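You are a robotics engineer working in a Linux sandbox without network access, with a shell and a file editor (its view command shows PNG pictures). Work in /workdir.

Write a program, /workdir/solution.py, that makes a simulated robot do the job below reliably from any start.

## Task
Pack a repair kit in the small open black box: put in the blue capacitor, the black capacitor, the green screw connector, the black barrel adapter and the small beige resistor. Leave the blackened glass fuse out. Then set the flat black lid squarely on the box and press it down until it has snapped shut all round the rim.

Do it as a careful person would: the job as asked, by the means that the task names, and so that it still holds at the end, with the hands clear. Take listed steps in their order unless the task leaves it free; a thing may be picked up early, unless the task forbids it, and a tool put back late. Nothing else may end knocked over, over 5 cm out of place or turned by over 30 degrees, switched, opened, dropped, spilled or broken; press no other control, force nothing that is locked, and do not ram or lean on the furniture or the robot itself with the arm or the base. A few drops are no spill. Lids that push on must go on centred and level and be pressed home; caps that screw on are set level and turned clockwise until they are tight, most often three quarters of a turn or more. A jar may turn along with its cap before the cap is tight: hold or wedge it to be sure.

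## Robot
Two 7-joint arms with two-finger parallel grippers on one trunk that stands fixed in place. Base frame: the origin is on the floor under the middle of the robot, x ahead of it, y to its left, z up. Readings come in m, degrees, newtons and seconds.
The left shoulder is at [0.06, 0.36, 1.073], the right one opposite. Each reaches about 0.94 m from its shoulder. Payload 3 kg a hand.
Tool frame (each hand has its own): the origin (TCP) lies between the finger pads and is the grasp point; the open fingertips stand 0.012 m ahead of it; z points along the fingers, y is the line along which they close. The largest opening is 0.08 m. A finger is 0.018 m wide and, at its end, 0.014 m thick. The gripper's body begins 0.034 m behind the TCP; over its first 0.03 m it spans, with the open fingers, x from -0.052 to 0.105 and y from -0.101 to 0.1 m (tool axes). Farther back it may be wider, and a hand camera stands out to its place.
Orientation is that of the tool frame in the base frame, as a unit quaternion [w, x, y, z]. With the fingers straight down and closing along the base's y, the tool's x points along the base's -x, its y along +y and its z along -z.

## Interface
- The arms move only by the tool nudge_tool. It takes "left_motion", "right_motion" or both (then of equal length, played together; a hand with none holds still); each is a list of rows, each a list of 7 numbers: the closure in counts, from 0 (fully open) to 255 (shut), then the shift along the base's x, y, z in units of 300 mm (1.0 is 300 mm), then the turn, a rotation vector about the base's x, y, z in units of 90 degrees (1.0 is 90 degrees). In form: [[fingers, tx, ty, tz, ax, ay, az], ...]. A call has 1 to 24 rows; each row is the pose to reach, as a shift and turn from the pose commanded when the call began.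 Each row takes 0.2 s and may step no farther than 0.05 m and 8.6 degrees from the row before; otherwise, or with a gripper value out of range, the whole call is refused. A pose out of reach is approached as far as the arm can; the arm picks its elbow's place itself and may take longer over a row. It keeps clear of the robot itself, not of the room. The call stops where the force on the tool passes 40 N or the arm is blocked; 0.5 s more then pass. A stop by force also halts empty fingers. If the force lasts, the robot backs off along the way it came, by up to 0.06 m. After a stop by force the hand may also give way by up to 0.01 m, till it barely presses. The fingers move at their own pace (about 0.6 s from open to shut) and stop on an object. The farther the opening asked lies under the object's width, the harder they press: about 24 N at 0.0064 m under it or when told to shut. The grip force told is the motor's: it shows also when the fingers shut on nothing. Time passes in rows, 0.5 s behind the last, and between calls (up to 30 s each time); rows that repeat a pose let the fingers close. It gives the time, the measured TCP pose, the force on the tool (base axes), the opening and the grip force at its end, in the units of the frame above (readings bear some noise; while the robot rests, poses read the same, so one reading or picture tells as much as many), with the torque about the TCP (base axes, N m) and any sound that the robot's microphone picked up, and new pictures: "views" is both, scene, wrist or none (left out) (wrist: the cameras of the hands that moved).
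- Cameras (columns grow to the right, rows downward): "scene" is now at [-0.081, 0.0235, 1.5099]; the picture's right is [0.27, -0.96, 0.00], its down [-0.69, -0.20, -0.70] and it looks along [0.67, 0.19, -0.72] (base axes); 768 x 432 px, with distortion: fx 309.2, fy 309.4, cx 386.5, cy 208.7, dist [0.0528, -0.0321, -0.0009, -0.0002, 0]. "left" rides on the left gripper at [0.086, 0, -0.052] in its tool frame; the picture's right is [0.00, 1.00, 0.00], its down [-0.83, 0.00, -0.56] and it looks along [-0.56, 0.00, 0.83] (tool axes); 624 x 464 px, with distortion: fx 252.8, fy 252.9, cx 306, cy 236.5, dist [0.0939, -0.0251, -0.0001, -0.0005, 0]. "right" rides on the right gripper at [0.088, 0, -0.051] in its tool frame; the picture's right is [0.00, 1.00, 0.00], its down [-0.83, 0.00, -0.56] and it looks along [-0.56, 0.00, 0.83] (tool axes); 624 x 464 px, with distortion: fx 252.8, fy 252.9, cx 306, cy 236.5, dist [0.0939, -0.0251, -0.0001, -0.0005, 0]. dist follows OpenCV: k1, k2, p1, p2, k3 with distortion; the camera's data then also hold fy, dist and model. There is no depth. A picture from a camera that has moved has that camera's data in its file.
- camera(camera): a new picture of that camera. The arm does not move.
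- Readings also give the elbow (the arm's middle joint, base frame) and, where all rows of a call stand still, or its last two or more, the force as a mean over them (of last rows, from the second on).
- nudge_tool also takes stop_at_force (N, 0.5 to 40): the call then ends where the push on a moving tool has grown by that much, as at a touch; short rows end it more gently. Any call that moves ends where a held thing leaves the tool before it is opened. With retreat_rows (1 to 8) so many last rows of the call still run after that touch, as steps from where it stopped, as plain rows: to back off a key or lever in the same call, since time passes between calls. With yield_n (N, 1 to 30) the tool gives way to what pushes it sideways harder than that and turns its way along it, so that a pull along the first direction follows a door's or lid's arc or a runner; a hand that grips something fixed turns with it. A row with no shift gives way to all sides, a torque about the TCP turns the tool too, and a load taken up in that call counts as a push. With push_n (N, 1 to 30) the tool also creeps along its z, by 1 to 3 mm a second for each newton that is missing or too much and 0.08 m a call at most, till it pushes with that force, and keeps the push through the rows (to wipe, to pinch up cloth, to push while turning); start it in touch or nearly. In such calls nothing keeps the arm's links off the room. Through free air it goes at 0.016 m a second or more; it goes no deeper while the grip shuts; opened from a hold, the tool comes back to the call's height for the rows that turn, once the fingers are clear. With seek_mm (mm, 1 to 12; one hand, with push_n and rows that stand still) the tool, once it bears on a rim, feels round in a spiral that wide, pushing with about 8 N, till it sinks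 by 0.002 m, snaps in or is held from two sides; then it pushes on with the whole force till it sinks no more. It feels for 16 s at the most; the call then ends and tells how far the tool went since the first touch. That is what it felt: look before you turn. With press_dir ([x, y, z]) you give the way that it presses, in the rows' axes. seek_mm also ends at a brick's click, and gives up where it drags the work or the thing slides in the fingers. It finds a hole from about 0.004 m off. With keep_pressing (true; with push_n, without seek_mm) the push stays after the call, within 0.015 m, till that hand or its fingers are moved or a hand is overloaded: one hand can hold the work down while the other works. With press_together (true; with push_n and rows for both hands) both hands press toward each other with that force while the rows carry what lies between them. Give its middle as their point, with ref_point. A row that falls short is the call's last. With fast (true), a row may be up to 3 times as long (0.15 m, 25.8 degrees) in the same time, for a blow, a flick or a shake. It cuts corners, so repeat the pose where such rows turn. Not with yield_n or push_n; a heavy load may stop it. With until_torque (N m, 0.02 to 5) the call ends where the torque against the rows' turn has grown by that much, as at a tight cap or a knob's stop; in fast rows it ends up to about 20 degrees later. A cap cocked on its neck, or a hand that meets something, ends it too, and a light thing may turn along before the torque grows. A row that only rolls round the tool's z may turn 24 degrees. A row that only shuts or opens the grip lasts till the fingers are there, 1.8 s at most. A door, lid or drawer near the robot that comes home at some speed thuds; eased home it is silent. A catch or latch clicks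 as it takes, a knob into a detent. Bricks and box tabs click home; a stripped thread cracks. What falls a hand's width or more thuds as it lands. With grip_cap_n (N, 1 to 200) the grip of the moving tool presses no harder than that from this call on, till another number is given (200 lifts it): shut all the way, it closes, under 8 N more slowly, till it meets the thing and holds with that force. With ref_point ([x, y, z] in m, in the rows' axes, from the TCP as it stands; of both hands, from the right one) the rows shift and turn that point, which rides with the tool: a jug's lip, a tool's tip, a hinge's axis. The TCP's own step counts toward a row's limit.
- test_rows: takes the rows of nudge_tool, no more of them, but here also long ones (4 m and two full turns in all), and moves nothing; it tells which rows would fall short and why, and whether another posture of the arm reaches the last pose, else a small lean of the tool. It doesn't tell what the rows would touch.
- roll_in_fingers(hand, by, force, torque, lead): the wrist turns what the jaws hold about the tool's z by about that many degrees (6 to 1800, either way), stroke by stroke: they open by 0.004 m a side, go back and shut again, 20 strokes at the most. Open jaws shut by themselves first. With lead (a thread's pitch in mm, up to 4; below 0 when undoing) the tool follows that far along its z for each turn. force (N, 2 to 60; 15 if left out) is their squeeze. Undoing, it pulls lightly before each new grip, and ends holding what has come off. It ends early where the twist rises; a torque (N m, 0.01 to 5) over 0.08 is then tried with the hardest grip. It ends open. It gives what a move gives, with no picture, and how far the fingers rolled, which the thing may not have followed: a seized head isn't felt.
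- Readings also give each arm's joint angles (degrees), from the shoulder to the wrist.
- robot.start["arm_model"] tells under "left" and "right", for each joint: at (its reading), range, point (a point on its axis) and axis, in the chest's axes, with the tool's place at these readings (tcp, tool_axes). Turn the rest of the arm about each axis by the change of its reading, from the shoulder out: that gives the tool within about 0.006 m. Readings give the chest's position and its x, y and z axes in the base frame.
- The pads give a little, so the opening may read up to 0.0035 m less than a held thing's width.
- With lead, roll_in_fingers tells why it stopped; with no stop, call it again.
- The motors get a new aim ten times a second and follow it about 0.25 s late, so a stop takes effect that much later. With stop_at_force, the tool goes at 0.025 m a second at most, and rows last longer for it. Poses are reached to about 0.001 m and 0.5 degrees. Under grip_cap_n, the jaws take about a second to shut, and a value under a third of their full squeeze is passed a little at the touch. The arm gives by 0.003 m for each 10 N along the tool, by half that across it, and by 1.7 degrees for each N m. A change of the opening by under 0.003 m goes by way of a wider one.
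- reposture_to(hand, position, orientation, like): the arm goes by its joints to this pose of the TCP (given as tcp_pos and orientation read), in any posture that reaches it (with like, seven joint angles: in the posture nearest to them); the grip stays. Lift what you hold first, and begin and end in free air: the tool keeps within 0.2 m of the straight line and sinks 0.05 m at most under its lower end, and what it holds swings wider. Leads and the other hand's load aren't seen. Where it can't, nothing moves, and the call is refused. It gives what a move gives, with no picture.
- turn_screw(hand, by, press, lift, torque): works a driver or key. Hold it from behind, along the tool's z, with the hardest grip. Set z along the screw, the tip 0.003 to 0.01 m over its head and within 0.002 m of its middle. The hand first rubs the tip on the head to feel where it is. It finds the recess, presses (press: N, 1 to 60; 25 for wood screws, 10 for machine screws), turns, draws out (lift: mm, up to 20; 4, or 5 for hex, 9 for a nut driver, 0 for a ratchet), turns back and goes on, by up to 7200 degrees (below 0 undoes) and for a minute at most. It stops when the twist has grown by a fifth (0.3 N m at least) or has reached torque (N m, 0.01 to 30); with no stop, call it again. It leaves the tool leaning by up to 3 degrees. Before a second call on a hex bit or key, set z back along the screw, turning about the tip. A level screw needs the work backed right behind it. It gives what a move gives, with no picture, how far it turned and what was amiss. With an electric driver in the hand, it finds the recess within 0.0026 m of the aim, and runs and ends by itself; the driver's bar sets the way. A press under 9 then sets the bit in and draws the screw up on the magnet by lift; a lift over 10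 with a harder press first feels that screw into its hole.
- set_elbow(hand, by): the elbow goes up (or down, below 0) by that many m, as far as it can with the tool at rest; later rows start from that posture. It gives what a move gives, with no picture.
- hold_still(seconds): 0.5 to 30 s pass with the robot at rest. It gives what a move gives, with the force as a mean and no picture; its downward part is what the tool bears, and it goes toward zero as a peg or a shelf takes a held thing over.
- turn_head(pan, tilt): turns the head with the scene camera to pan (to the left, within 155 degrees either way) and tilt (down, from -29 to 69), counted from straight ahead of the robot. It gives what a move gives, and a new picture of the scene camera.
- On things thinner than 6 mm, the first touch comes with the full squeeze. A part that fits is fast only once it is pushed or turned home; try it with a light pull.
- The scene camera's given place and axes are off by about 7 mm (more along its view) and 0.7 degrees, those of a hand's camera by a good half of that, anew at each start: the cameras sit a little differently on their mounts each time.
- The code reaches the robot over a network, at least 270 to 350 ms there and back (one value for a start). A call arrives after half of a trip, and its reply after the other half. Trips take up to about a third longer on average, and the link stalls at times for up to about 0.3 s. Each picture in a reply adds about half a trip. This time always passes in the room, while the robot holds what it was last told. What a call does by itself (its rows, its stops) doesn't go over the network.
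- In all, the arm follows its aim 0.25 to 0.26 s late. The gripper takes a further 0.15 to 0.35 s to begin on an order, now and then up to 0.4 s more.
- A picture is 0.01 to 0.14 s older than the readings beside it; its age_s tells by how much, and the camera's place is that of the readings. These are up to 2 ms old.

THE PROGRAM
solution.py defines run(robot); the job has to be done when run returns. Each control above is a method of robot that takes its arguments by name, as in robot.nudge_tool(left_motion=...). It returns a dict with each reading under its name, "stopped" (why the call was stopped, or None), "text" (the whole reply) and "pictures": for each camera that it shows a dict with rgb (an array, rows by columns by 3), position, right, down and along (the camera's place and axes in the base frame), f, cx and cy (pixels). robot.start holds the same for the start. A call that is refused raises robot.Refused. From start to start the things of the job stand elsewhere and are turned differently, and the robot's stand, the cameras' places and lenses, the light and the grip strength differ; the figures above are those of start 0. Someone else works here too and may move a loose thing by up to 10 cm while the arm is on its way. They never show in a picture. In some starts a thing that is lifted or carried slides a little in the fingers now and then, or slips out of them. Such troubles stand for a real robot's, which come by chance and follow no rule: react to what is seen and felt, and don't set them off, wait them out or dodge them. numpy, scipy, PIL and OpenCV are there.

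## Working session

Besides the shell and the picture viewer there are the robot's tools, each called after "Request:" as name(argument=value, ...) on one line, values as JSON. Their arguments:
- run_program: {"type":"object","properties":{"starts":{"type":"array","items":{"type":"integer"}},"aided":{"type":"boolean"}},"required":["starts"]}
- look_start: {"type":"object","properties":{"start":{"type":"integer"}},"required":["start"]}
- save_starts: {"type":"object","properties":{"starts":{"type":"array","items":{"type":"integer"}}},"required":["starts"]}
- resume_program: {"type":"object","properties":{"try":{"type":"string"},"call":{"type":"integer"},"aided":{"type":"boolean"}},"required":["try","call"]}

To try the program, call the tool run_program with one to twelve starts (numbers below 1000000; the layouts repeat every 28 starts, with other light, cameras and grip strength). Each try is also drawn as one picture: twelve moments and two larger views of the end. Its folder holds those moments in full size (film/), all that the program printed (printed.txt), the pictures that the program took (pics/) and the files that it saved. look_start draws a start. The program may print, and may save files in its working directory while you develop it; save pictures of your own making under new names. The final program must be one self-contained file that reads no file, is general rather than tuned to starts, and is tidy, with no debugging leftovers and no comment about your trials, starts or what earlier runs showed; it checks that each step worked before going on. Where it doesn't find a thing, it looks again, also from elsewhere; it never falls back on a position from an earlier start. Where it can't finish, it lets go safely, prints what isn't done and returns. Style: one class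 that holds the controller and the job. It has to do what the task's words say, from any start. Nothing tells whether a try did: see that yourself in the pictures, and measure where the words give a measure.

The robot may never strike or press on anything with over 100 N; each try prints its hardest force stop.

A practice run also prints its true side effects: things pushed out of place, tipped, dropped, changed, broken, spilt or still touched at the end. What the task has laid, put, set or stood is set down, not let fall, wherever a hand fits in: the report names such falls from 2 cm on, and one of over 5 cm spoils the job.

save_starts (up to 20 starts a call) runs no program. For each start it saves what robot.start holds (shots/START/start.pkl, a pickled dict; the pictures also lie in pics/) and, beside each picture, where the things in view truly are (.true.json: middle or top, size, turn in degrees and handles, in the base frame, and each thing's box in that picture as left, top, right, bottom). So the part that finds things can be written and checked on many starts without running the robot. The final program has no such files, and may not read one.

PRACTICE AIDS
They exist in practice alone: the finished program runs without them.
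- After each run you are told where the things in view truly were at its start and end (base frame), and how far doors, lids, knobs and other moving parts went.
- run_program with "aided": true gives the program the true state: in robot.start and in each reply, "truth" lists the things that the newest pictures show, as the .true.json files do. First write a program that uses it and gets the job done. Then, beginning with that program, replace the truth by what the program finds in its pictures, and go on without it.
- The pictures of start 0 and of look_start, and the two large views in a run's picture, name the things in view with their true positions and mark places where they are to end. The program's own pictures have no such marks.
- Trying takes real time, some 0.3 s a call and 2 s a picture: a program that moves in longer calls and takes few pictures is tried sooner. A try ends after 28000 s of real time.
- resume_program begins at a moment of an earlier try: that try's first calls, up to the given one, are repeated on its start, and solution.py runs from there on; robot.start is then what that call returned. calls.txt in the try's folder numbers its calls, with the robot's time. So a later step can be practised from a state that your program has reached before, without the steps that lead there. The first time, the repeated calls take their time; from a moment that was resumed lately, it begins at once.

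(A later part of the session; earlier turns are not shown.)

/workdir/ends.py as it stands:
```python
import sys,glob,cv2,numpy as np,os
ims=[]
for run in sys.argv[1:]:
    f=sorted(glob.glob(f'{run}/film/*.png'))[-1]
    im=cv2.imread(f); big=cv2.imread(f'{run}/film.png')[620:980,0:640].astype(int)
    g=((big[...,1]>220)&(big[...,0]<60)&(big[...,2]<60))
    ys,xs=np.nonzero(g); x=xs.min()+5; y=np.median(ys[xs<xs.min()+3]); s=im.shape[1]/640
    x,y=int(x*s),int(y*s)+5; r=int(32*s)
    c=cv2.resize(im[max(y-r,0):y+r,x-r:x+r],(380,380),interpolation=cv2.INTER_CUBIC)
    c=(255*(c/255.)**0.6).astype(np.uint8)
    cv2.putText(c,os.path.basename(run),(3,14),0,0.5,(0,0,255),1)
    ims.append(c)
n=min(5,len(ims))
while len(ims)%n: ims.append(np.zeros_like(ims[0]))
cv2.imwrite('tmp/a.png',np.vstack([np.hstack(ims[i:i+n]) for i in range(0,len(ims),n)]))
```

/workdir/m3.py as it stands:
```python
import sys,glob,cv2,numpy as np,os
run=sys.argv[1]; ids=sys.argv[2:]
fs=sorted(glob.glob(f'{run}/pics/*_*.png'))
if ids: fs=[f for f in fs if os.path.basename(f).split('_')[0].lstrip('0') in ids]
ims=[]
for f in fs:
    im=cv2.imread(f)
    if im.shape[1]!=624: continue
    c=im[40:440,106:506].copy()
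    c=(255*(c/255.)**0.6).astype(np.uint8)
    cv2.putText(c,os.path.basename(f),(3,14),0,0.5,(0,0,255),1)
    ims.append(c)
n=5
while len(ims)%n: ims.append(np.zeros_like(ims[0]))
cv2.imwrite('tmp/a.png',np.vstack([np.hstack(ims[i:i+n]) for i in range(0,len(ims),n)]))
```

Request:
run_program(starts=[118,119,120,121,122,123,124,125,126,127,136,135])

```text
start 118: the program ran to its end; ended at 356 s after 158 calls; force stops 0; side effects: none; picture: runs/038_start118/film.png
truly, at the start (base frame, m): capacitor middle [0.75, 0.137, 0.748], turned 0.0 degrees; project box middle [0.614, -0.092, 0.756], turned -41.0 degrees; capacitor middle [0.84, 0.138, 0.748], turned 0.0 degrees; screw connector middle [0.823, -0.041, 0.745], turned 2.0 degrees; barrel adapter middle [0.71, -0.088, 0.746], turned 0.0 degrees; small resistor middle [0.583, 0.295, 0.744], turned -39.0 degrees; project box lid middle [0.8, -0.17, 0.744], turned 0.0 degrees
truly, at the end (base frame, m): capacitor middle [0.602, -0.107, 0.752], turned 49.0 degrees; project box middle [0.615, -0.09, 0.756], turned -41.0 degrees; capacitor middle [0.625, -0.079, 0.752], turned 49.0 degrees; screw connector middle [0.612, -0.093, 0.752], turned -111.0 degrees; barrel adapter middle [0.6, -0.072, 0.751], turned 49.0 degrees; small resistor middle [0.633, -0.105, 0.748], turned -40.0 degrees; project box lid middle [0.615, -0.09, 0.778], turned -41.0 degrees; microfibre cloth middle [0.811, 0.471, 0.743]
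Setback: the screw connector has been moved.
The kit is packed and the lid is shut.

start 119: the program ran to its end; ended at 299 s after 134 calls; force stops 0; side effects: none; picture: runs/038_start119/film.png
truly, at the start (base frame, m): capacitor middle [0.7, 0.187, 0.748], turned 0.0 degrees; project box middle [0.804, 0.011, 0.756], turned -115.0 degrees; capacitor middle [0.79, 0.188, 0.748], turned 0.0 degrees; screw connector middle [0.706, -0.03, 0.745], turned -178.0 degrees; barrel adapter middle [0.66, -0.038, 0.746], turned 0.0 degrees; small resistor middle [0.921, 0.259, 0.744], turned 166.0 degrees; project box lid middle [0.75, -0.12, 0.744], turned 0.0 degrees; microfibre cloth middle [0.761, 0.521, 0.743]
truly, at the end (base frame, m): capacitor middle [0.632, 0.095, 0.752], turned -25.0 degrees; project box middle [0.654, 0.089, 0.756], turned -114.0 degrees; capacitor middle [0.673, 0.078, 0.752], turned 155.0 degrees; screw connector middle [0.653, 0.091, 0.749], turned 154.0 degrees; barrel adapter middle [0.668, 0.111, 0.751], turned -25.0 degrees; small resistor middle [0.644, 0.066, 0.748], turned 66.0 degrees; microfibre cloth middle [0.761, 0.521, 0.743]; project box lid middle [0.654, 0.089, 0.778], turned 65.0 degrees
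The kit is packed and the lid is shut.

start 120: the program ran to its end; ended at 299 s after 143 calls; force stops 0; side effects: none; picture: runs/038_start120/film.png
truly, at the start (base frame, m): capacitor middle [0.7, 0.137, 0.748], turned 0.0 degrees; project box middle [0.583, -0.014, 0.756], turned 111.0 degrees; capacitor middle [0.79, 0.138, 0.748], turned 0.0 degrees; screw connector middle [0.631, 0.119, 0.745], turned 49.0 degrees; barrel adapter middle [0.66, -0.088, 0.746], turned 0.0 degrees; small resistor middle [0.741, 0.286, 0.744], turned 13.0 degrees; microfibre cloth middle [0.761, 0.471, 0.743]; project box lid middle [0.75, -0.17, 0.744], turned 0.0 degrees; blackened fuse middle [0.88, -0.08, 0.743], turned 0.0 degrees
truly, at the end (base frame, m): capacitor middle [0.566, -0.021, 0.752], turned 20.0 degrees; project box middle [0.585, -0.011, 0.756], turned 111.0 degrees; capacitor middle [0.603, -0.007, 0.752], turned 22.0 degrees; screw connector middle [0.587, -0.013, 0.749], turned 22.0 degrees; barrel adapter middle [0.574, 0.013, 0.751], turned 22.0 degrees; small resistor middle [0.594, -0.036, 0.748], turned 111.0 degrees; microfibre cloth middle [0.761, 0.471, 0.743]; project box lid middle [0.585, -0.011, 0.778], turned -69.0 degrees
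The kit is packed and the lid is shut.

start 121: the program ran to its end; ended at 341 s after 155 calls; force stops 0; side effects: none; picture: runs/038_start121/film.png
truly, at the start (base frame, m): capacitor middle [0.7, 0.187, 0.748], turned 0.0 degrees; project box middle [0.749, 0.087, 0.756], turned -143.0 degrees; capacitor middle [0.79, 0.188, 0.748], turned 0.0 degrees; screw connector middle [0.709, 0.3, 0.745], turned 90.0 degrees; barrel adapter middle [0.66, -0.038, 0.746], turned 0.0 degrees; small resistor middle [0.588, 0.08, 0.744], turned -39.0 degrees; project box lid middle [0.75, -0.12, 0.744], turned 0.0 degrees; microfibre cloth middle [0.761, 0.521, 0.743]; blackened fuse middle [0.88, -0.03, 0.743], turned 0.0 degrees
truly, at the end (base frame, m): capacitor middle [0.558, 0.203, 0.752], turned 129.0 degrees; project box middle [0.57, 0.192, 0.756], turned -140.0 degrees; capacitor middle [0.582, 0.173, 0.752], turned 127.0 degrees; screw connector middle [0.571, 0.191, 0.749], turned 130.0 degrees; barrel adapter middle [0.588, 0.211, 0.751], turned -50.0 degrees; small resistor middle [0.55, 0.176, 0.748], turned 39.0 degrees; project box lid middle [0.57, 0.192, 0.778], turned 40.0 degrees; microfibre cloth middle [0.761, 0.521, 0.743]
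Setback: the box is no longer where it was.
Setback: the lid has slipped out.
The kit is packed and the lid is shut.

start 122: the program ran to its end; ended at 310 s after 146 calls; force stops 0; side effects: none; picture: runs/038_start122/film.png
truly, at the start (base frame, m): capacitor middle [0.75, 0.137, 0.748], turned 0.0 degrees; project box middle [0.858, 0.035, 0.756], turned 107.0 degrees; capacitor middle [0.84, 0.138, 0.748], turned 0.0 degrees; screw connector middle [0.81, 0.245, 0.745], turned -39.0 degrees; barrel adapter middle [0.71, -0.088, 0.746], turned 0.0 degrees; small resistor middle [0.69, 0.213, 0.744], turned -116.0 degrees; project box lid middle [0.8, -0.17, 0.744], turned 0.0 degrees; microfibre cloth middle [0.811, 0.471, 0.743]
truly, at the end (base frame, m): capacitor middle [0.674, 0.027, 0.752], turned 18.0 degrees; project box middle [0.69, 0.038, 0.756], turned 107.0 degrees; capacitor middle [0.705, 0.037, 0.752], turned 18.0 degrees; screw connector middle [0.701, 0.006, 0.749], turned -73.0 degrees; barrel adapter middle [0.683, 0.054, 0.751], turned 18.0 degrees; small resistor middle [0.698, 0.011, 0.759], turned -73.0 degrees; microfibre cloth middle [0.811, 0.471, 0.743]; project box lid middle [0.69, 0.038, 0.778], turned 107.0 degrees
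The kit is packed and the lid is shut.

start 123: the program ran to its end; ended at 300 s after 143 calls; force stops 0; side effects: none; picture: runs/038_start123/film.png
truly, at the start (base frame, m): capacitor middle [0.7, 0.137, 0.748], turned 0.0 degrees; project box middle [0.801, 0.018, 0.756], turned -41.0 degrees; capacitor middle [0.79, 0.138, 0.748], turned 0.0 degrees; screw connector middle [0.53, 0.224, 0.745], turned -70.0 degrees; barrel adapter middle [0.66, -0.088, 0.746], turned 0.0 degrees; small resistor middle [0.709, 0.19, 0.744], turned 48.0 degrees; microfibre cloth middle [0.761, 0.471, 0.743]; project box lid middle [0.75, -0.17, 0.744], turned 0.0 degrees
truly, at the end (base frame, m): capacitor middle [0.715, -0.001, 0.752], turned -129.0 degrees; project box middle [0.726, 0.013, 0.756], turned -41.0 degrees; capacitor middle [0.74, 0.02, 0.752], turned 51.0 degrees; screw connector middle [0.725, 0.011, 0.749], turned -129.0 degrees; barrel adapter middle [0.707, 0.026, 0.751], turned 50.0 degrees; small resistor middle [0.746, -0.005, 0.748], turned -46.0 degrees; microfibre cloth middle [0.761, 0.471, 0.743]
The kit is packed and the lid is shut.

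start 124: the program ran to its end; ended at 322 s after 141 calls; force stops 0; side effects: none; picture: runs/038_start124/film.png
truly, at the start (base frame, m): capacitor middle [0.7, 0.087, 0.748], turned 0.0 degrees; project box middle [0.812, -0.025, 0.756], turned -172.0 degrees; capacitor middle [0.79, 0.088, 0.748], turned 0.0 degrees; screw connector middle [0.609, 0.222, 0.745], turned -39.0 degrees; barrel adapter middle [0.66, -0.138, 0.746], turned 0.0 degrees; small resistor middle [0.778, 0.202, 0.744], turned -71.0 degrees; project box lid middle [0.75, -0.22, 0.744], turned 0.0 degrees; microfibre cloth middle [0.761, 0.421, 0.743]
truly, at the end (base frame, m): capacitor middle [0.717, 0.015, 0.752], turned -80.0 degrees; project box middle [0.721, -0.006, 0.756], turned -170.0 degrees; capacitor middle [0.722, -0.022, 0.752], turned 100.0 degrees; screw connector middle [0.721, -0.004, 0.749], turned -80.0 degrees; barrel adapter middle [0.747, -0.001, 0.751], turned -80.0 degrees; small resistor middle [0.695, -0.01, 0.748], turned 10.0 degrees; microfibre cloth middle [0.761, 0.421, 0.743]
The kit is packed and the lid is shut.

start 125: the program ran to its end; ended at 322 s after 145 calls; force stops 0; side effects: none; picture: runs/038_start125/film.png
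truly, at the start (base frame, m): capacitor middle [0.7, 0.087, 0.748], turned 0.0 degrees; project box middle [0.749, 0.005, 0.756], turned -157.0 degrees; capacitor middle [0.79, 0.088, 0.748], turned 0.0 degrees; screw connector middle [0.872, 0.109, 0.745], turned 36.0 degrees; barrel adapter middle [0.66, -0.138, 0.746], turned 0.0 degrees; small resistor middle [0.594, 0.217, 0.744], turned 57.0 degrees; project box lid middle [0.75, -0.22, 0.744], turned 0.0 degrees; microfibre cloth middle [0.761, 0.421, 0.743]
truly, at the end (base frame, m): capacitor middle [0.705, 0.007, 0.752], turned 113.0 degrees; project box middle [0.716, -0.012, 0.756], turned -157.0 degrees; capacitor middle [0.72, -0.031, 0.752], turned -66.0 degrees; screw connector middle [0.716, -0.014, 0.749], turned 113.0 degrees; barrel adapter middle [0.74, -0.003, 0.751], turned -67.0 degrees; small resistor middle [0.691, -0.022, 0.748], turned 23.0 degrees; microfibre cloth middle [0.761, 0.421, 0.743]
Setback: the black capacitor has been moved.
The kit is packed and the lid is shut.

start 126: the program ran to its end; ended at 344 s after 159 calls; force stops 0; side effects: none; picture: runs/038_start126/film.png
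truly, at the start (base frame, m): capacitor middle [0.7, 0.137, 0.748], turned 0.0 degrees; project box middle [0.578, 0.028, 0.756], turned 108.0 degrees; capacitor middle [0.79, 0.138, 0.748], turned 0.0 degrees; screw connector middle [0.777, 0.025, 0.745], turned 0.0 degrees; barrel adapter middle [0.66, -0.088, 0.746], turned 0.0 degrees; small resistor middle [0.537, 0.201, 0.744], turned 0.0 degrees; project box lid middle [0.75, -0.17, 0.744], turned 0.0 degrees; microfibre cloth middle [0.761, 0.471, 0.743]; blackened fuse middle [0.88, -0.08, 0.743], turned 0.0 degrees
truly, at the end (base frame, m): project box middle [0.585, 0.028, 0.756], turned 107.0 degrees; microfibre cloth middle [0.761, 0.471, 0.743]; project box lid middle [0.585, 0.028, 0.778], turned 107.0 degrees
Setback: the screw connector has slipped out.
The barrel adapter is nowhere on the table, so it is taken to be in the box.
The kit is packed and the lid is shut.

start 127: the program ran to its end; ended at 296 s after 136 calls; force stops 0; side effects: none; picture: runs/038_start127/film.png
truly, at the start (base frame, m): capacitor middle [0.7, 0.137, 0.748], turned 0.0 degrees; project box middle [0.753, 0.057, 0.756], turned 95.0 degrees; capacitor middle [0.79, 0.138, 0.748], turned 0.0 degrees; screw connector middle [0.6, 0.264, 0.745], turned 119.0 degrees; barrel adapter middle [0.66, -0.088, 0.746], turned 0.0 degrees; small resistor middle [0.541, 0.35, 0.744], turned -66.0 degrees; project box lid middle [0.75, -0.17, 0.744], turned 0.0 degrees; blackened fuse middle [0.88, -0.08, 0.743], turned 0.0 degrees
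truly, at the end (base frame, m): capacitor middle [0.686, 0.032, 0.752], turned 5.0 degrees; project box middle [0.705, 0.036, 0.756], turned 95.0 degrees; capacitor middle [0.726, 0.034, 0.752], turned 5.0 degrees; screw connector middle [0.705, 0.035, 0.749], turned -176.0 degrees; barrel adapter middle [0.703, 0.062, 0.751], turned 5.0 degrees; small resistor middle [0.707, 0.009, 0.748], turned -85.0 degrees; microfibre cloth middle [0.761, 0.471, 0.743]; project box lid middle [0.705, 0.036, 0.778], turned 94.0 degrees
The kit is packed and the lid is shut.

start 136: the program ran to its end; ended at 310 s after 139 calls; force stops 0; side effects: none; picture: runs/038_start136/film.png
truly, at the start (base frame, m): capacitor middle [0.75, 0.187, 0.748], turned 0.0 degrees; project box middle [0.615, -0.053, 0.756], turned -145.0 degrees; capacitor middle [0.84, 0.188, 0.748], turned 0.0 degrees; screw connector middle [0.594, 0.267, 0.745], turned -63.0 degrees; barrel adapter middle [0.71, -0.038, 0.746], turned 0.0 degrees; small resistor middle [0.95, 0.249, 0.744], turned 130.0 degrees; microfibre cloth middle [0.811, 0.521, 0.743]
truly, at the end (base frame, m): capacitor middle [0.603, -0.041, 0.752], turned 125.0 degrees; project box middle [0.617, -0.054, 0.756], turned -145.0 degrees; capacitor middle [0.627, -0.074, 0.752], turned 126.0 degrees; screw connector middle [0.585, -0.078, 0.749], turned 35.0 degrees; barrel adapter middle [0.638, -0.04, 0.751], turned -55.0 degrees; small resistor middle [0.602, -0.065, 0.752], turned -147.0 degrees; project box lid middle [0.617, -0.054, 0.778], turned 35.0 degrees; microfibre cloth middle [0.811, 0.521, 0.743]
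The kit is packed and the lid is shut.

start 135: the program ran to its end; ended at 305 s after 141 calls; force stops 0; side effects: none; picture: runs/038_start135/film.png
truly, at the start (base frame, m): capacitor middle [0.75, 0.187, 0.748], turned 0.0 degrees; project box middle [0.717, 0.043, 0.756], turned 179.0 degrees; capacitor middle [0.84, 0.188, 0.748], turned 0.0 degrees; screw connector middle [0.682, 0.301, 0.745], turned -105.0 degrees; barrel adapter middle [0.71, -0.038, 0.746], turned 0.0 degrees; small resistor middle [0.768, 0.226, 0.744], turned 178.0 degrees; microfibre cloth middle [0.811, 0.521, 0.743]; project box lid middle [0.8, -0.12, 0.744], turned 0.0 degrees
truly, at the end (base frame, m): capacitor middle [0.689, 0.082, 0.752], turned 89.0 degrees; project box middle [0.692, 0.065, 0.756], turned 180.0 degrees; capacitor middle [0.688, 0.044, 0.752], turned 89.0 degrees; screw connector middle [0.689, 0.067, 0.749], turned -91.0 degrees; barrel adapter middle [0.715, 0.068, 0.751], turned -92.0 degrees; small resistor middle [0.665, 0.067, 0.748], turned 179.0 degrees; microfibre cloth middle [0.811, 0.521, 0.743]; project box lid middle [0.692, 0.065, 0.778], turned 0.0 degrees
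The kit is packed and the lid is shut.
```

```bash
cd /workdir && python3 ends.py runs/038_start* && cp tmp/a.png tmp/b.png && ls runs/038_start126/pics/*.png | xargs -n1 basename | tr '\n' ' ' && python3 m3.py runs/038_start126 $(ls runs/038_start126/pics/*.png | xargs -n1 basename | cut -c1-3 | sed 's/^0*//' | tail -32 | head -20)
```

```text
000_left.png 000_right.png 000_scene.png 004_right.png 006_right.png 009_right.png 022_left.png 024_left.png 027_left.png 029_left.png 032_left.png 039_left.png 049_left.png 052_left.png 059_left.png 066_left.png 069_left.png 077_left.png 079_left.png 082_left.png 088_left.png 095_left.png 098_left.png 104_left.png 112_left.png 115_left.png 121_left.png 126_left.png 133_left.png 135_left.png 138_left.png 140_left.png 142_left.png 144_left.png 147_left.png 149_left.png 153_right.png 155_right.png 157_right.png 159_right.png 162_right.png 164_right.png 166_right.png 174_right.png 176_right.png 
```

View /workdir/tmp/b.png

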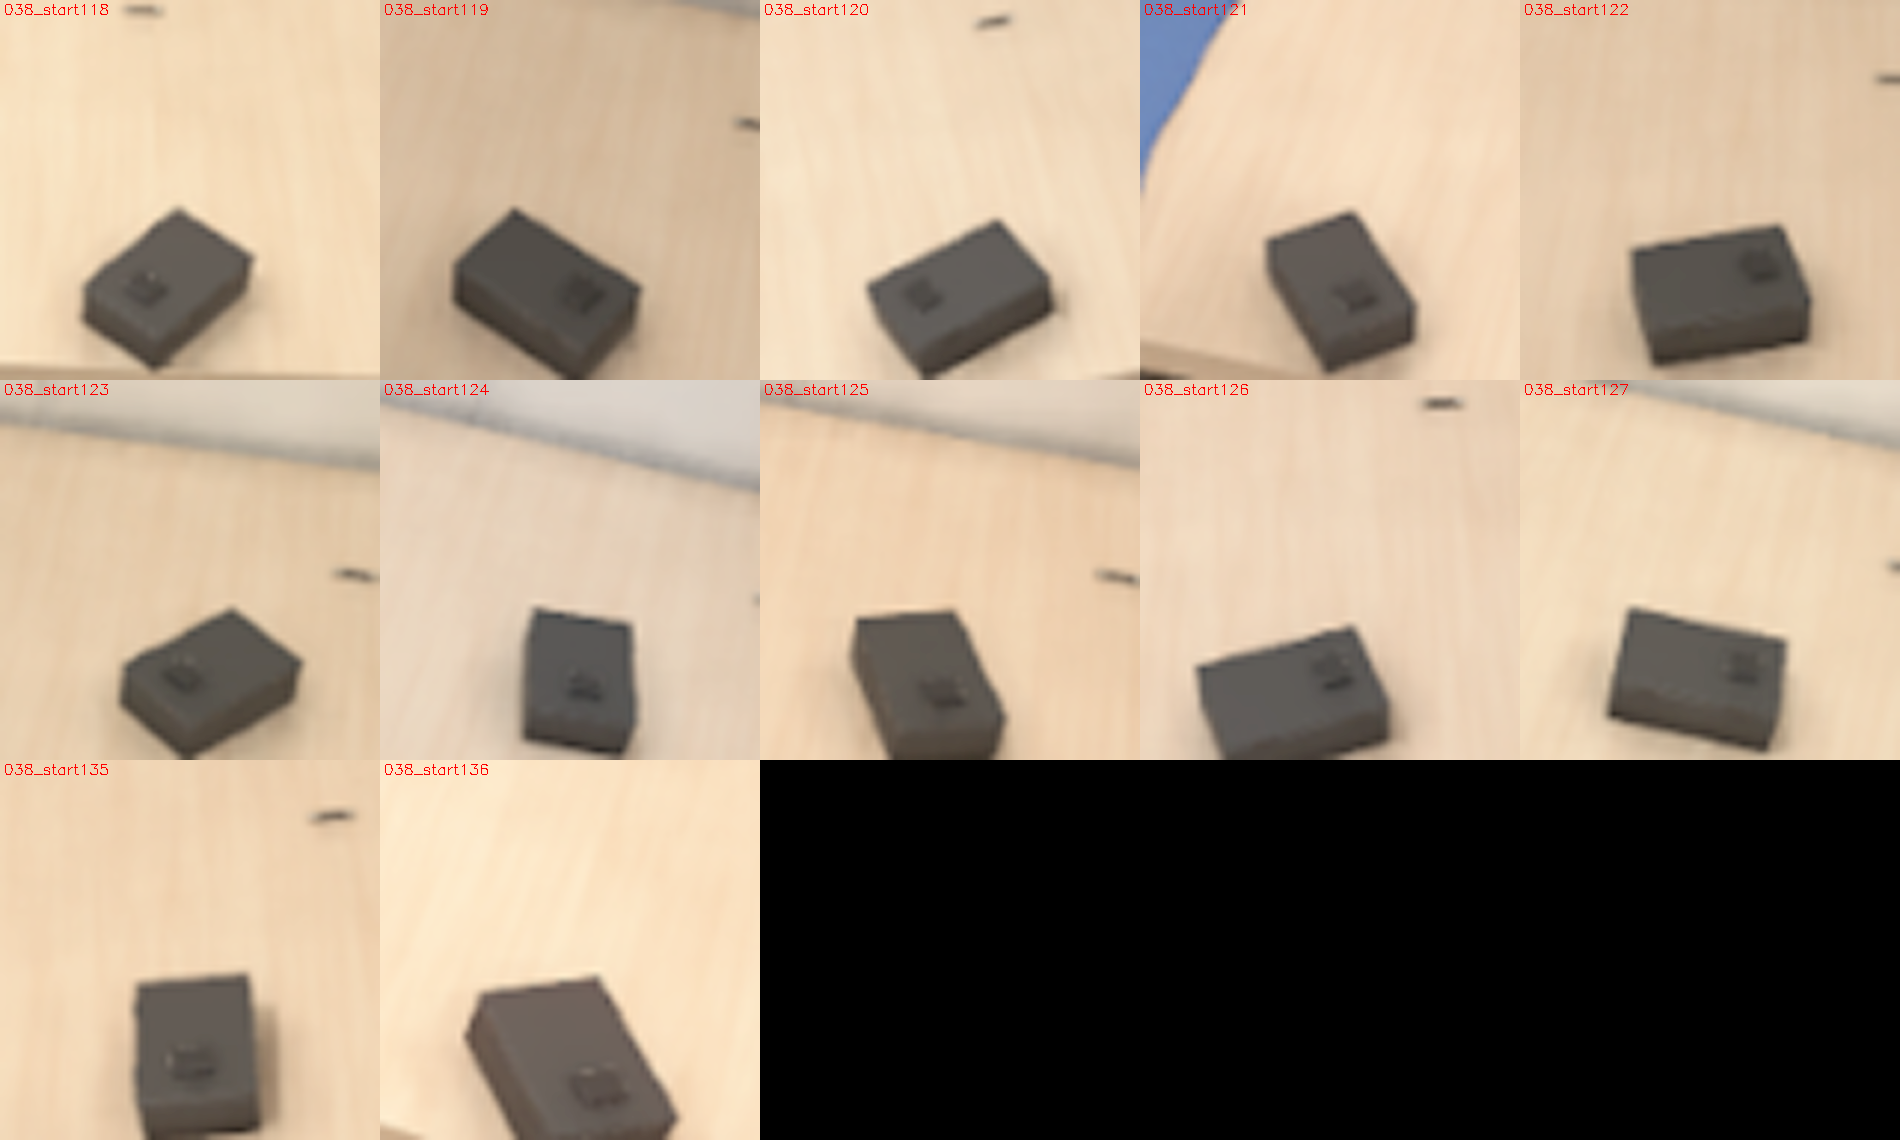

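View /workdir/tmp/a.png

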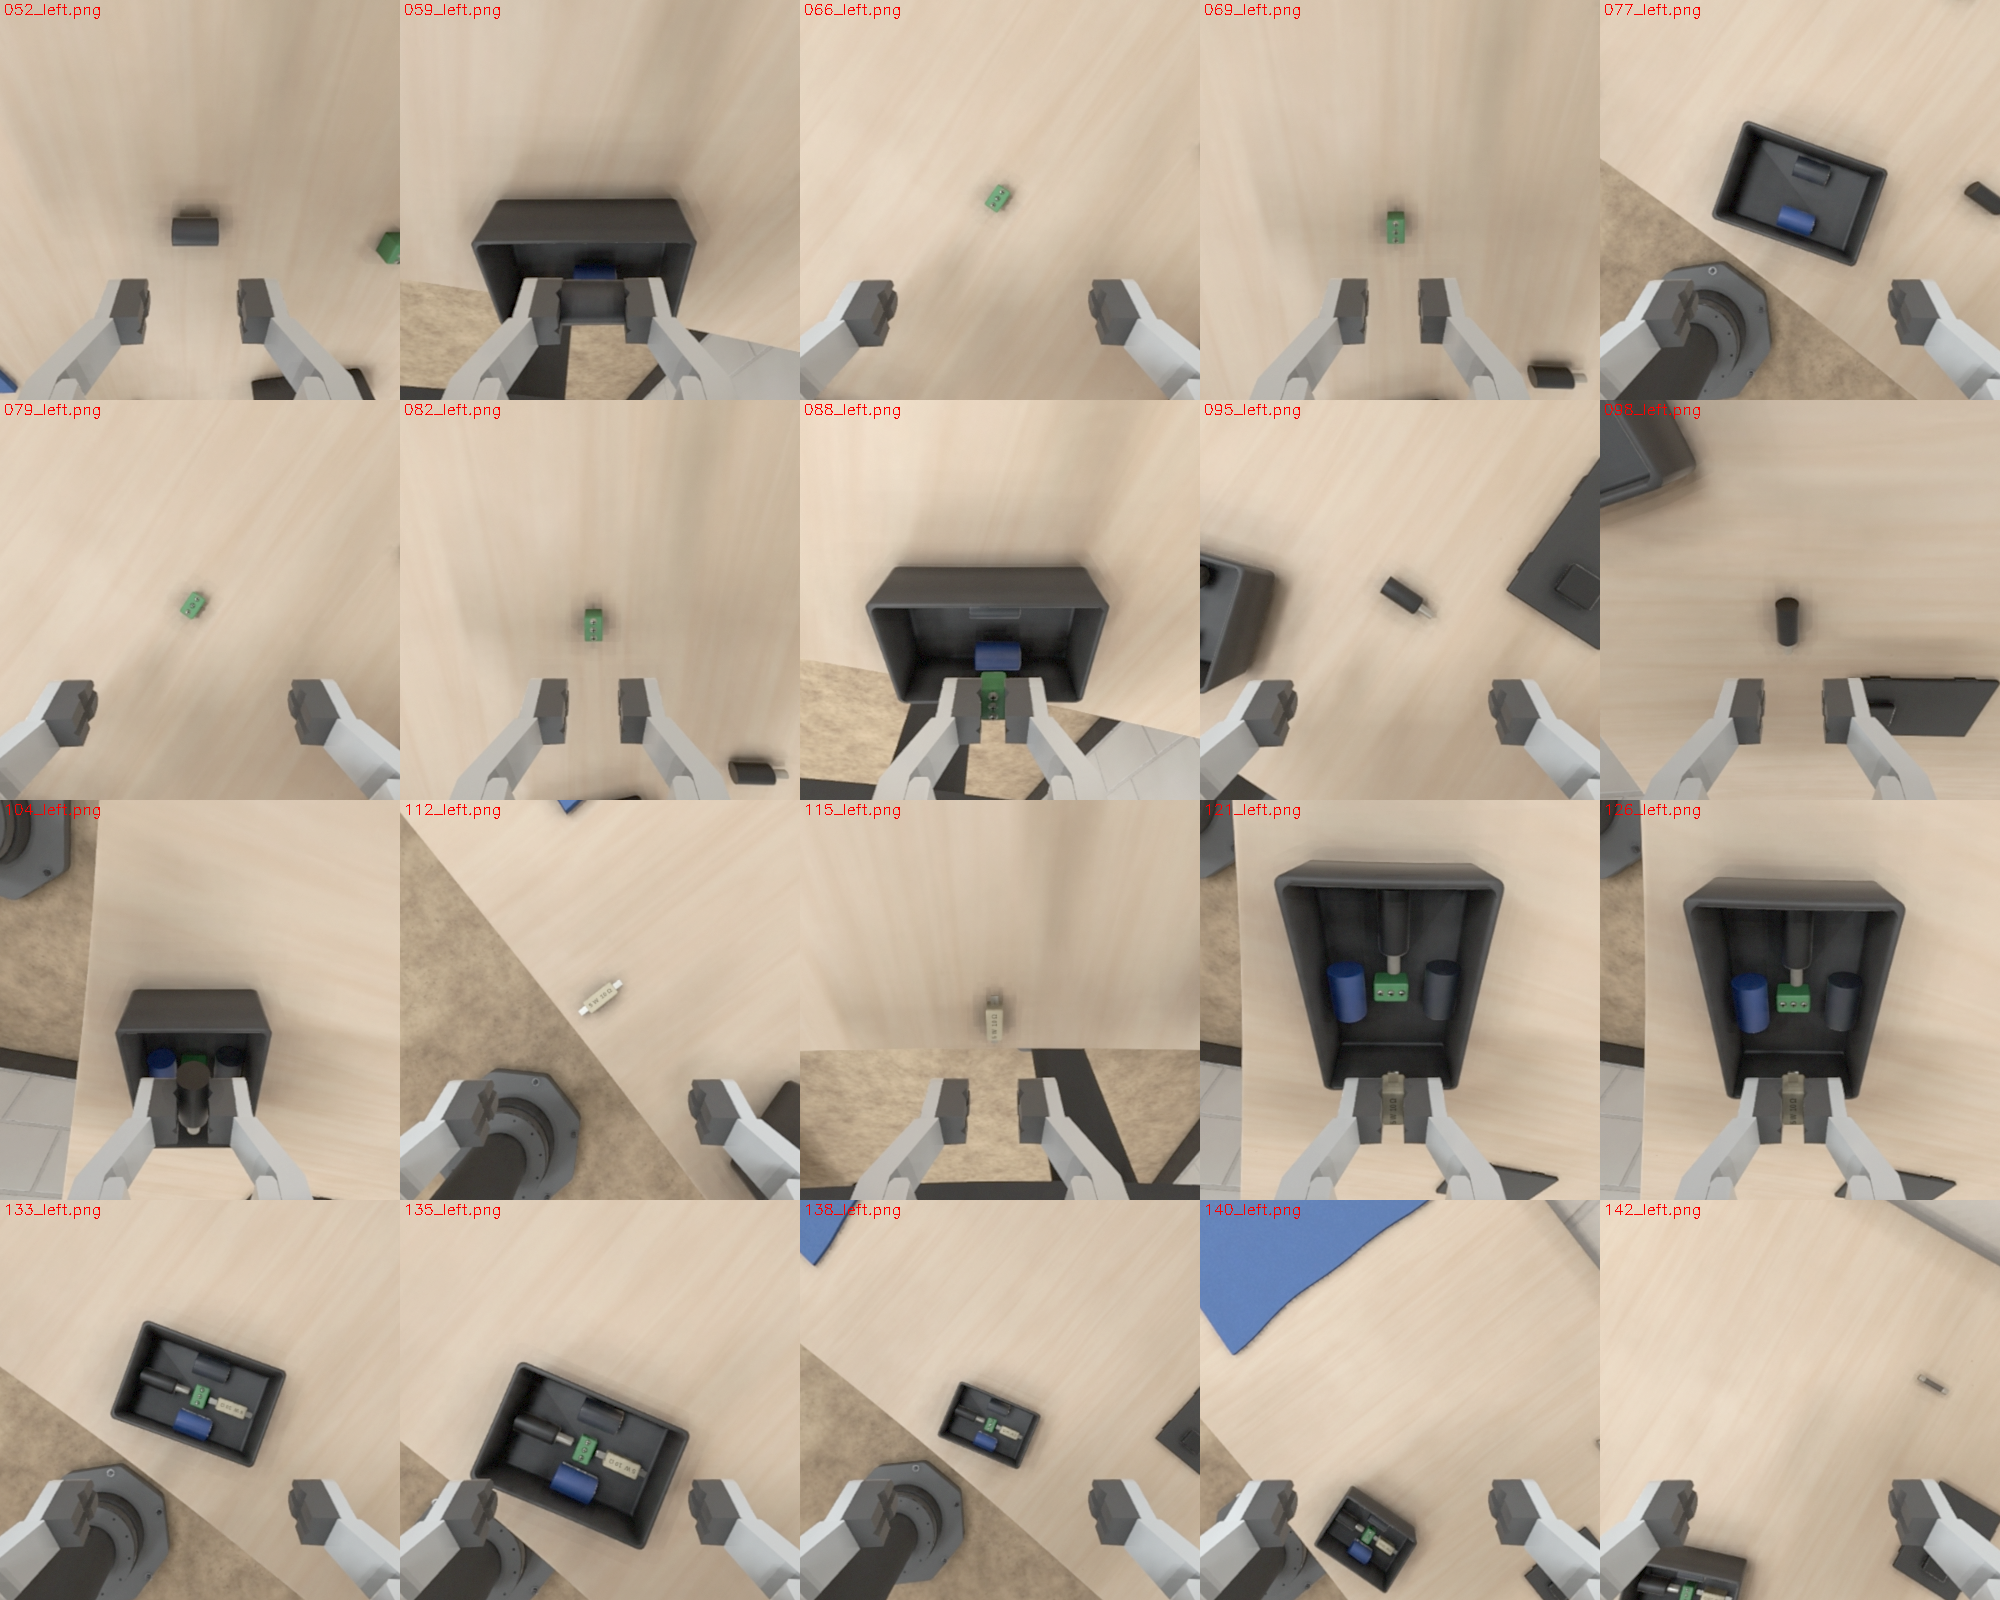

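```bash
cd /workdir && cp solution.py tmp/sol_038.py && rm -rf src_038 && cp -r src src_038
```

```text
(no output)
```

Request:
run_program(starts=[128,129,130,131,132,133,134,137,138,139,140,141])

```text
start 128: the program ran to its end; ended at 283 s after 128 calls; force stops 0; side effects: none; picture: runs/039_start128/film.png
truly, at the start (base frame, m): capacitor middle [0.7, 0.137, 0.748], turned 0.0 degrees; project box middle [0.745, -0.064, 0.756], turned -130.0 degrees; capacitor middle [0.79, 0.138, 0.748], turned 0.0 degrees; screw connector middle [0.593, 0.242, 0.745], turned -117.0 degrees; barrel adapter middle [0.66, -0.088, 0.746], turned 0.0 degrees; small resistor middle [0.716, 0.248, 0.744], turned 135.0 degrees; project box lid middle [0.75, -0.17, 0.744], turned 0.0 degrees; microfibre cloth middle [0.761, 0.471, 0.743]; blackened fuse middle [0.88, -0.08, 0.743], turned 0.0 degrees
truly, at the end (base frame, m): capacitor middle [0.689, 0.042, 0.752], turned -40.0 degrees; project box middle [0.708, 0.03, 0.756], turned -132.0 degrees; capacitor middle [0.718, 0.015, 0.752], turned 141.0 degrees; screw connector middle [0.705, 0.028, 0.749], turned -41.0 degrees; barrel adapter middle [0.726, 0.047, 0.751], turned -41.0 degrees; small resistor middle [0.689, 0.008, 0.748], turned 48.0 degrees; microfibre cloth middle [0.761, 0.471, 0.743]
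The kit is packed and the lid is shut.

start 129: the program ran to its end; ended at 340 s after 155 calls; force stops 0; side effects: none; picture: runs/039_start129/film.png
truly, at the start (base frame, m): capacitor middle [0.75, 0.187, 0.748], turned 0.0 degrees; project box middle [0.603, -0.005, 0.756], turned 171.0 degrees; capacitor middle [0.84, 0.188, 0.748], turned 0.0 degrees; screw connector middle [0.658, -0.101, 0.745], turned 177.0 degrees; barrel adapter middle [0.71, -0.038, 0.746], turned 0.0 degrees; small resistor middle [0.668, 0.186, 0.744], turned 163.0 degrees; project box lid middle [0.8, -0.12, 0.744], turned 0.0 degrees
truly, at the end (base frame, m): project box middle [0.604, -0.004, 0.756], turned 170.0 degrees; microfibre cloth middle [0.811, 0.521, 0.743]; project box lid middle [0.604, -0.004, 0.778], turned -9.0 degrees
The black capacitor is nowhere on the table, so it is taken to be in the box.
The kit is packed and the lid is shut.

start 130: the program ran to its end; ended at 318 s after 148 calls; force stops 0; side effects: none; picture: runs/039_start130/film.png
truly, at the start (base frame, m): capacitor middle [0.7, 0.137, 0.748], turned 0.0 degrees; project box middle [0.769, 0.033, 0.756], turned -13.0 degrees; capacitor middle [0.79, 0.138, 0.748], turned 0.0 degrees; screw connector middle [0.695, -0.054, 0.745], turned -19.0 degrees; barrel adapter middle [0.66, -0.088, 0.746], turned 0.0 degrees; small resistor middle [0.799, 0.234, 0.744], turned -166.0 degrees; project box lid middle [0.75, -0.17, 0.744], turned 0.0 degrees; blackened fuse middle [0.88, -0.08, 0.743], turned 0.0 degrees; microfibre cloth middle [0.761, 0.471, 0.743]
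truly, at the end (base frame, m): capacitor middle [0.713, 0.009, 0.752], turned 85.0 degrees; project box middle [0.712, 0.031, 0.756], turned -5.0 degrees; capacitor middle [0.716, 0.048, 0.752], turned 85.0 degrees; screw connector middle [0.714, 0.03, 0.749], turned 85.0 degrees; barrel adapter middle [0.684, 0.027, 0.751], turned 85.0 degrees; small resistor middle [0.74, 0.029, 0.748], turned 175.0 degrees; microfibre cloth middle [0.761, 0.471, 0.743]
Setback: the box is no longer where it was.
The kit is packed and the lid is shut.

start 131: the program ran to its end; ended at 277 s after 129 calls; force stops 0; side effects: none; picture: runs/039_start131/film.png
truly, at the start (base frame, m): capacitor middle [0.7, 0.137, 0.748], turned 0.0 degrees; project box middle [0.702, 0.05, 0.756], turned -2.0 degrees; capacitor middle [0.79, 0.138, 0.748], turned 0.0 degrees; screw connector middle [0.83, 0.088, 0.745], turned 21.0 degrees; barrel adapter middle [0.66, -0.088, 0.746], turned 0.0 degrees; small resistor middle [0.743, 0.29, 0.744], turned -172.0 degrees; project box lid middle [0.75, -0.17, 0.744], turned 0.0 degrees; microfibre cloth middle [0.761, 0.471, 0.743]; blackened fuse middle [0.88, -0.08, 0.743], turned 0.0 degrees
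truly, at the end (base frame, m): capacitor middle [0.699, 0.069, 0.752], turned 88.0 degrees; project box middle [0.702, 0.05, 0.756], turned -2.0 degrees; capacitor middle [0.699, 0.029, 0.752], turned 88.0 degrees; screw connector middle [0.702, 0.049, 0.749], turned 88.0 degrees; barrel adapter middle [0.723, 0.05, 0.754], turned -86.0 degrees; small resistor middle [0.673, 0.05, 0.748], turned 178.0 degrees; microfibre cloth middle [0.761, 0.466, 0.743]; project box lid middle [0.702, 0.05, 0.778], turned -2.0 degrees
The kit is packed and the lid is shut.

start 132: the program ran to its end; ended at 278 s after 126 calls; force stops 0; side effects: none; picture: runs/039_start132/film.png
truly, at the start (base frame, m): capacitor middle [0.75, 0.087, 0.748], turned 0.0 degrees; project box middle [0.617, 0.026, 0.756], turned -39.0 degrees; capacitor middle [0.84, 0.088, 0.748], turned 0.0 degrees; screw connector middle [0.704, -0.046, 0.745], turned 174.0 degrees; barrel adapter middle [0.71, -0.138, 0.746], turned 0.0 degrees; small resistor middle [0.644, 0.218, 0.744], turned -8.0 degrees; project box lid middle [0.8, -0.22, 0.744], turned 0.0 degrees; microfibre cloth middle [0.811, 0.421, 0.743]; blackened fuse middle [0.93, -0.13, 0.743], turned 0.0 degrees
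truly, at the end (base frame, m): capacitor middle [0.608, 0.012, 0.752], turned 50.0 degrees; project box middle [0.617, 0.028, 0.756], turned -39.0 degrees; capacitor middle [0.631, 0.04, 0.752], turned 51.0 degrees; screw connector middle [0.618, 0.025, 0.749], turned -129.0 degrees; barrel adapter middle [0.599, 0.044, 0.751], turned 51.0 degrees; small resistor middle [0.639, 0.01, 0.748], turned -39.0 degrees; microfibre cloth middle [0.811, 0.421, 0.743]; project box lid middle [0.617, 0.028, 0.778], turned -39.0 degrees
The kit is packed and the lid is shut.

start 133: the program ran to its end; ended at 303 s after 142 calls; force stops 0; side effects: none; picture: runs/039_start133/film.png
truly, at the start (base frame, m): capacitor middle [0.7, 0.187, 0.748], turned 0.0 degrees; project box middle [0.758, 0.1, 0.756], turned -56.0 degrees; capacitor middle [0.79, 0.188, 0.748], turned 0.0 degrees; screw connector middle [0.755, -0.045, 0.745], turned -76.0 degrees; barrel adapter middle [0.66, -0.038, 0.746], turned 0.0 degrees; small resistor middle [0.557, 0.304, 0.744], turned -131.0 degrees; project box lid middle [0.75, -0.12, 0.744], turned 0.0 degrees
truly, at the end (base frame, m): capacitor middle [0.646, 0.081, 0.752], turned 33.0 degrees; project box middle [0.662, 0.093, 0.756], turned -57.0 degrees; capacitor middle [0.674, 0.101, 0.752], turned 33.0 degrees; screw connector middle [0.659, 0.092, 0.749], turned -147.0 degrees; barrel adapter middle [0.648, 0.117, 0.751], turned 34.0 degrees; small resistor middle [0.675, 0.07, 0.748], turned -57.0 degrees; microfibre cloth middle [0.761, 0.521, 0.743]; project box lid middle [0.662, 0.093, 0.778], turned -57.0 degrees
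The kit is packed and the lid is shut.

start 134: the program ran to its end; ended at 304 s after 141 calls; force stops 0; side effects: none; picture: runs/039_start134/film.png
truly, at the start (base frame, m): capacitor middle [0.7, 0.137, 0.748], turned 0.0 degrees; project box middle [0.918, 0.072, 0.756], turned -22.0 degrees; capacitor middle [0.79, 0.138, 0.748], turned 0.0 degrees; screw connector middle [0.61, -0.073, 0.745], turned -88.0 degrees; barrel adapter middle [0.66, -0.088, 0.746], turned 0.0 degrees; small resistor middle [0.823, 0.198, 0.744], turned -21.0 degrees; project box lid middle [0.75, -0.17, 0.744], turned 0.0 degrees; blackened fuse middle [0.88, -0.08, 0.743], turned 0.0 degrees; microfibre cloth middle [0.761, 0.471, 0.743]
truly, at the end (base frame, m): capacitor middle [0.716, -0.015, 0.752], turned 66.0 degrees; project box middle [0.723, 0.007, 0.756], turned -24.0 degrees; capacitor middle [0.734, 0.025, 0.752], turned -113.0 degrees; screw connector middle [0.726, 0.006, 0.749], turned -114.0 degrees; barrel adapter middle [0.705, 0.016, 0.751], turned 66.0 degrees; small resistor middle [0.746, -0.007, 0.748], turned -24.0 degrees; microfibre cloth middle [0.761, 0.471, 0.743]
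The kit is packed and the lid is shut.

start 137: the program ran to its end; ended at 338 s after 147 calls; force stops 0; side effects: none; picture: runs/039_start137/film.png
truly, at the start (base frame, m): capacitor middle [0.7, 0.087, 0.748], turned 0.0 degrees; project box middle [0.682, -0.001, 0.756], turned -47.0 degrees; capacitor middle [0.79, 0.088, 0.748], turned 0.0 degrees; screw connector middle [0.716, 0.165, 0.745], turned 59.0 degrees; barrel adapter middle [0.66, -0.138, 0.746], turned 0.0 degrees; small resistor middle [0.918, 0.207, 0.744], turned 15.0 degrees; microfibre cloth middle [0.761, 0.421, 0.743]; project box lid middle [0.75, -0.22, 0.744], turned 0.0 degrees; blackened fuse middle [0.88, -0.13, 0.743], turned 0.0 degrees
truly, at the end (base frame, m): capacitor middle [0.673, -0.011, 0.752], turned 44.0 degrees; project box middle [0.685, 0.002, 0.756], turned -46.0 degrees; capacitor middle [0.701, 0.014, 0.752], turned 45.0 degrees; screw connector middle [0.686, 0.001, 0.749], turned 44.0 degrees; barrel adapter middle [0.668, 0.021, 0.751], turned 44.0 degrees; small resistor middle [0.704, -0.018, 0.748], turned 135.0 degrees; microfibre cloth middle [0.761, 0.421, 0.743]
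Setback: the lid has slipped out.
The kit is packed and the lid is shut.

start 138: the program ran to its end; ended at 311 s after 137 calls; force stops 0; side effects: none; picture: runs/039_start138/film.png
truly, at the start (base frame, m): capacitor middle [0.75, 0.087, 0.748], turned 0.0 degrees; project box middle [0.719, 0.176, 0.756], turned -150.0 degrees; capacitor middle [0.84, 0.088, 0.748], turned 0.0 degrees; screw connector middle [0.828, 0.04, 0.745], turned 30.0 degrees; barrel adapter middle [0.71, -0.138, 0.746], turned 0.0 degrees; small resistor middle [0.761, 0.02, 0.744], turned -174.0 degrees; project box lid middle [0.8, -0.22, 0.744], turned 0.0 degrees
truly, at the end (base frame, m): capacitor middle [0.672, -0.025, 0.752], turned 119.0 degrees; project box middle [0.683, -0.041, 0.756], turned -151.0 degrees; capacitor middle [0.69, -0.062, 0.752], turned 116.0 degrees; screw connector middle [0.676, -0.043, 0.749], turned 111.0 degrees; barrel adapter middle [0.698, -0.026, 0.751], turned -66.0 degrees; small resistor middle [0.656, -0.054, 0.748], turned 37.0 degrees; microfibre cloth middle [0.811, 0.421, 0.743]; project box lid middle [0.683, -0.041, 0.778], turned 29.0 degrees
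The kit is packed and the lid is shut.

start 139: the program ran to its end; ended at 348 s after 161 calls; force stops 0; side effects: none; picture: runs/039_start139/film.png
truly, at the start (base frame, m): capacitor middle [0.7, 0.187, 0.748], turned 0.0 degrees; project box middle [0.876, 0.081, 0.756], turned 82.0 degrees; capacitor middle [0.79, 0.188, 0.748], turned 0.0 degrees; screw connector middle [0.825, -0.061, 0.745], turned 49.0 degrees; barrel adapter middle [0.66, -0.038, 0.746], turned 0.0 degrees; small resistor middle [0.714, 0.327, 0.744], turned -25.0 degrees; project box lid middle [0.75, -0.12, 0.744], turned 0.0 degrees; microfibre cloth middle [0.761, 0.521, 0.743]
truly, at the end (base frame, m): capacitor middle [0.653, 0.079, 0.752], turned 175.0 degrees; project box middle [0.671, 0.08, 0.756], turned 82.0 degrees; capacitor middle [0.692, 0.077, 0.752], turned -7.0 degrees; screw connector middle [0.67, 0.08, 0.749], turned -7.0 degrees; barrel adapter middle [0.674, 0.1, 0.754], turned -6.0 degrees; small resistor middle [0.667, 0.054, 0.748], turned -98.0 degrees; microfibre cloth middle [0.761, 0.521, 0.743]; project box lid middle [0.671, 0.08, 0.778], turned 82.0 degrees
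Setback: the lid has slipped out.
The kit is packed and the lid is shut.

start 140: the program ran to its end; ended at 292 s after 128 calls; force stops 0; side effects: none; picture: runs/039_start140/film.png
truly, at the start (base frame, m): capacitor middle [0.7, 0.187, 0.748], turned 0.0 degrees; project box middle [0.844, 0.043, 0.756], turned -178.0 degrees; capacitor middle [0.79, 0.188, 0.748], turned 0.0 degrees; screw connector middle [0.618, 0.054, 0.745], turned 4.0 degrees; barrel adapter middle [0.66, -0.038, 0.746], turned 0.0 degrees; small resistor middle [0.657, 0.046, 0.744], turned -44.0 degrees; project box lid middle [0.75, -0.12, 0.744], turned 0.0 degrees; blackened fuse middle [0.88, -0.03, 0.743], turned 0.0 degrees; microfibre cloth middle [0.761, 0.521, 0.743]
truly, at the end (base frame, m): capacitor middle [0.598, 0.161, 0.752], turned 92.0 degrees; project box middle [0.603, 0.141, 0.756], turned -178.0 degrees; capacitor middle [0.6, 0.123, 0.752], turned 91.0 degrees; screw connector middle [0.6, 0.142, 0.749], turned 92.0 degrees; barrel adapter middle [0.629, 0.142, 0.751], turned -88.0 degrees; small resistor middle [0.574, 0.14, 0.748], turned 1.0 degrees; project box lid middle [0.603, 0.141, 0.778], turned 1.0 degrees; microfibre cloth middle [0.761, 0.521, 0.743]
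The kit is packed and the lid is shut.

start 141: the program ran to its end; ended at 318 s after 145 calls; force stops 0; side effects: none; picture: runs/039_start141/film.png
truly, at the start (base frame, m): capacitor middle [0.7, 0.137, 0.748], turned 0.0 degrees; project box middle [0.867, 0.095, 0.756], turned -82.0 degrees; capacitor middle [0.79, 0.138, 0.748], turned 0.0 degrees; screw connector middle [0.549, 0.25, 0.745], turned 162.0 degrees; barrel adapter middle [0.66, -0.088, 0.746], turned 0.0 degrees; small resistor middle [0.629, 0.113, 0.744], turned 150.0 degrees; project box lid middle [0.75, -0.17, 0.744], turned 0.0 degrees; microfibre cloth middle [0.761, 0.471, 0.743]
truly, at the end (base frame, m): capacitor middle [0.686, 0.026, 0.752], turned 8.0 degrees; project box middle [0.706, 0.03, 0.756], turned -82.0 degrees; capacitor middle [0.727, 0.032, 0.752], turned 8.0 degrees; screw connector middle [0.708, 0.026, 0.749], turned -173.0 degrees; barrel adapter middle [0.698, 0.051, 0.751], turned 5.0 degrees; small resistor middle [0.71, 0.0, 0.748], turned -83.0 degrees; microfibre cloth middle [0.761, 0.471, 0.743]
Setback: the box is no longer where it was.
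Setback: the screw connector has slipped out.
The kit is packed and the lid is shut.
```

```bash
cd /workdir && python3 ends.py runs/039_start128 runs/039_start129 runs/039_start130 runs/039_start134 runs/039_start137 && cp tmp/a.png tmp/b.png && python3 m3.py runs/039_start129 $(ls runs/039_start129/pics/*.png | xargs -n1 basename | cut -c1-3 | sed 's/^0*//' | tail -20 | head -5) && cp tmp/a.png tmp/c.png && python3 m3.py runs/039_start131 $(ls runs/039_start131/pics/*.png | xargs -n1 basename | cut -c1-3 | sed 's/^0*//' | tail -9 | head -5) && python3 -c "
import cv2,numpy as np
a=[cv2.imread('tmp/%s.png'%n) for n in 'bca']
cv2.imwrite('tmp/a.png',np.vstack([cv2.resize(x,(1600,320),interpolation=cv2.INTER_AREA) for x in a]))"
```

```text
(no output)
```

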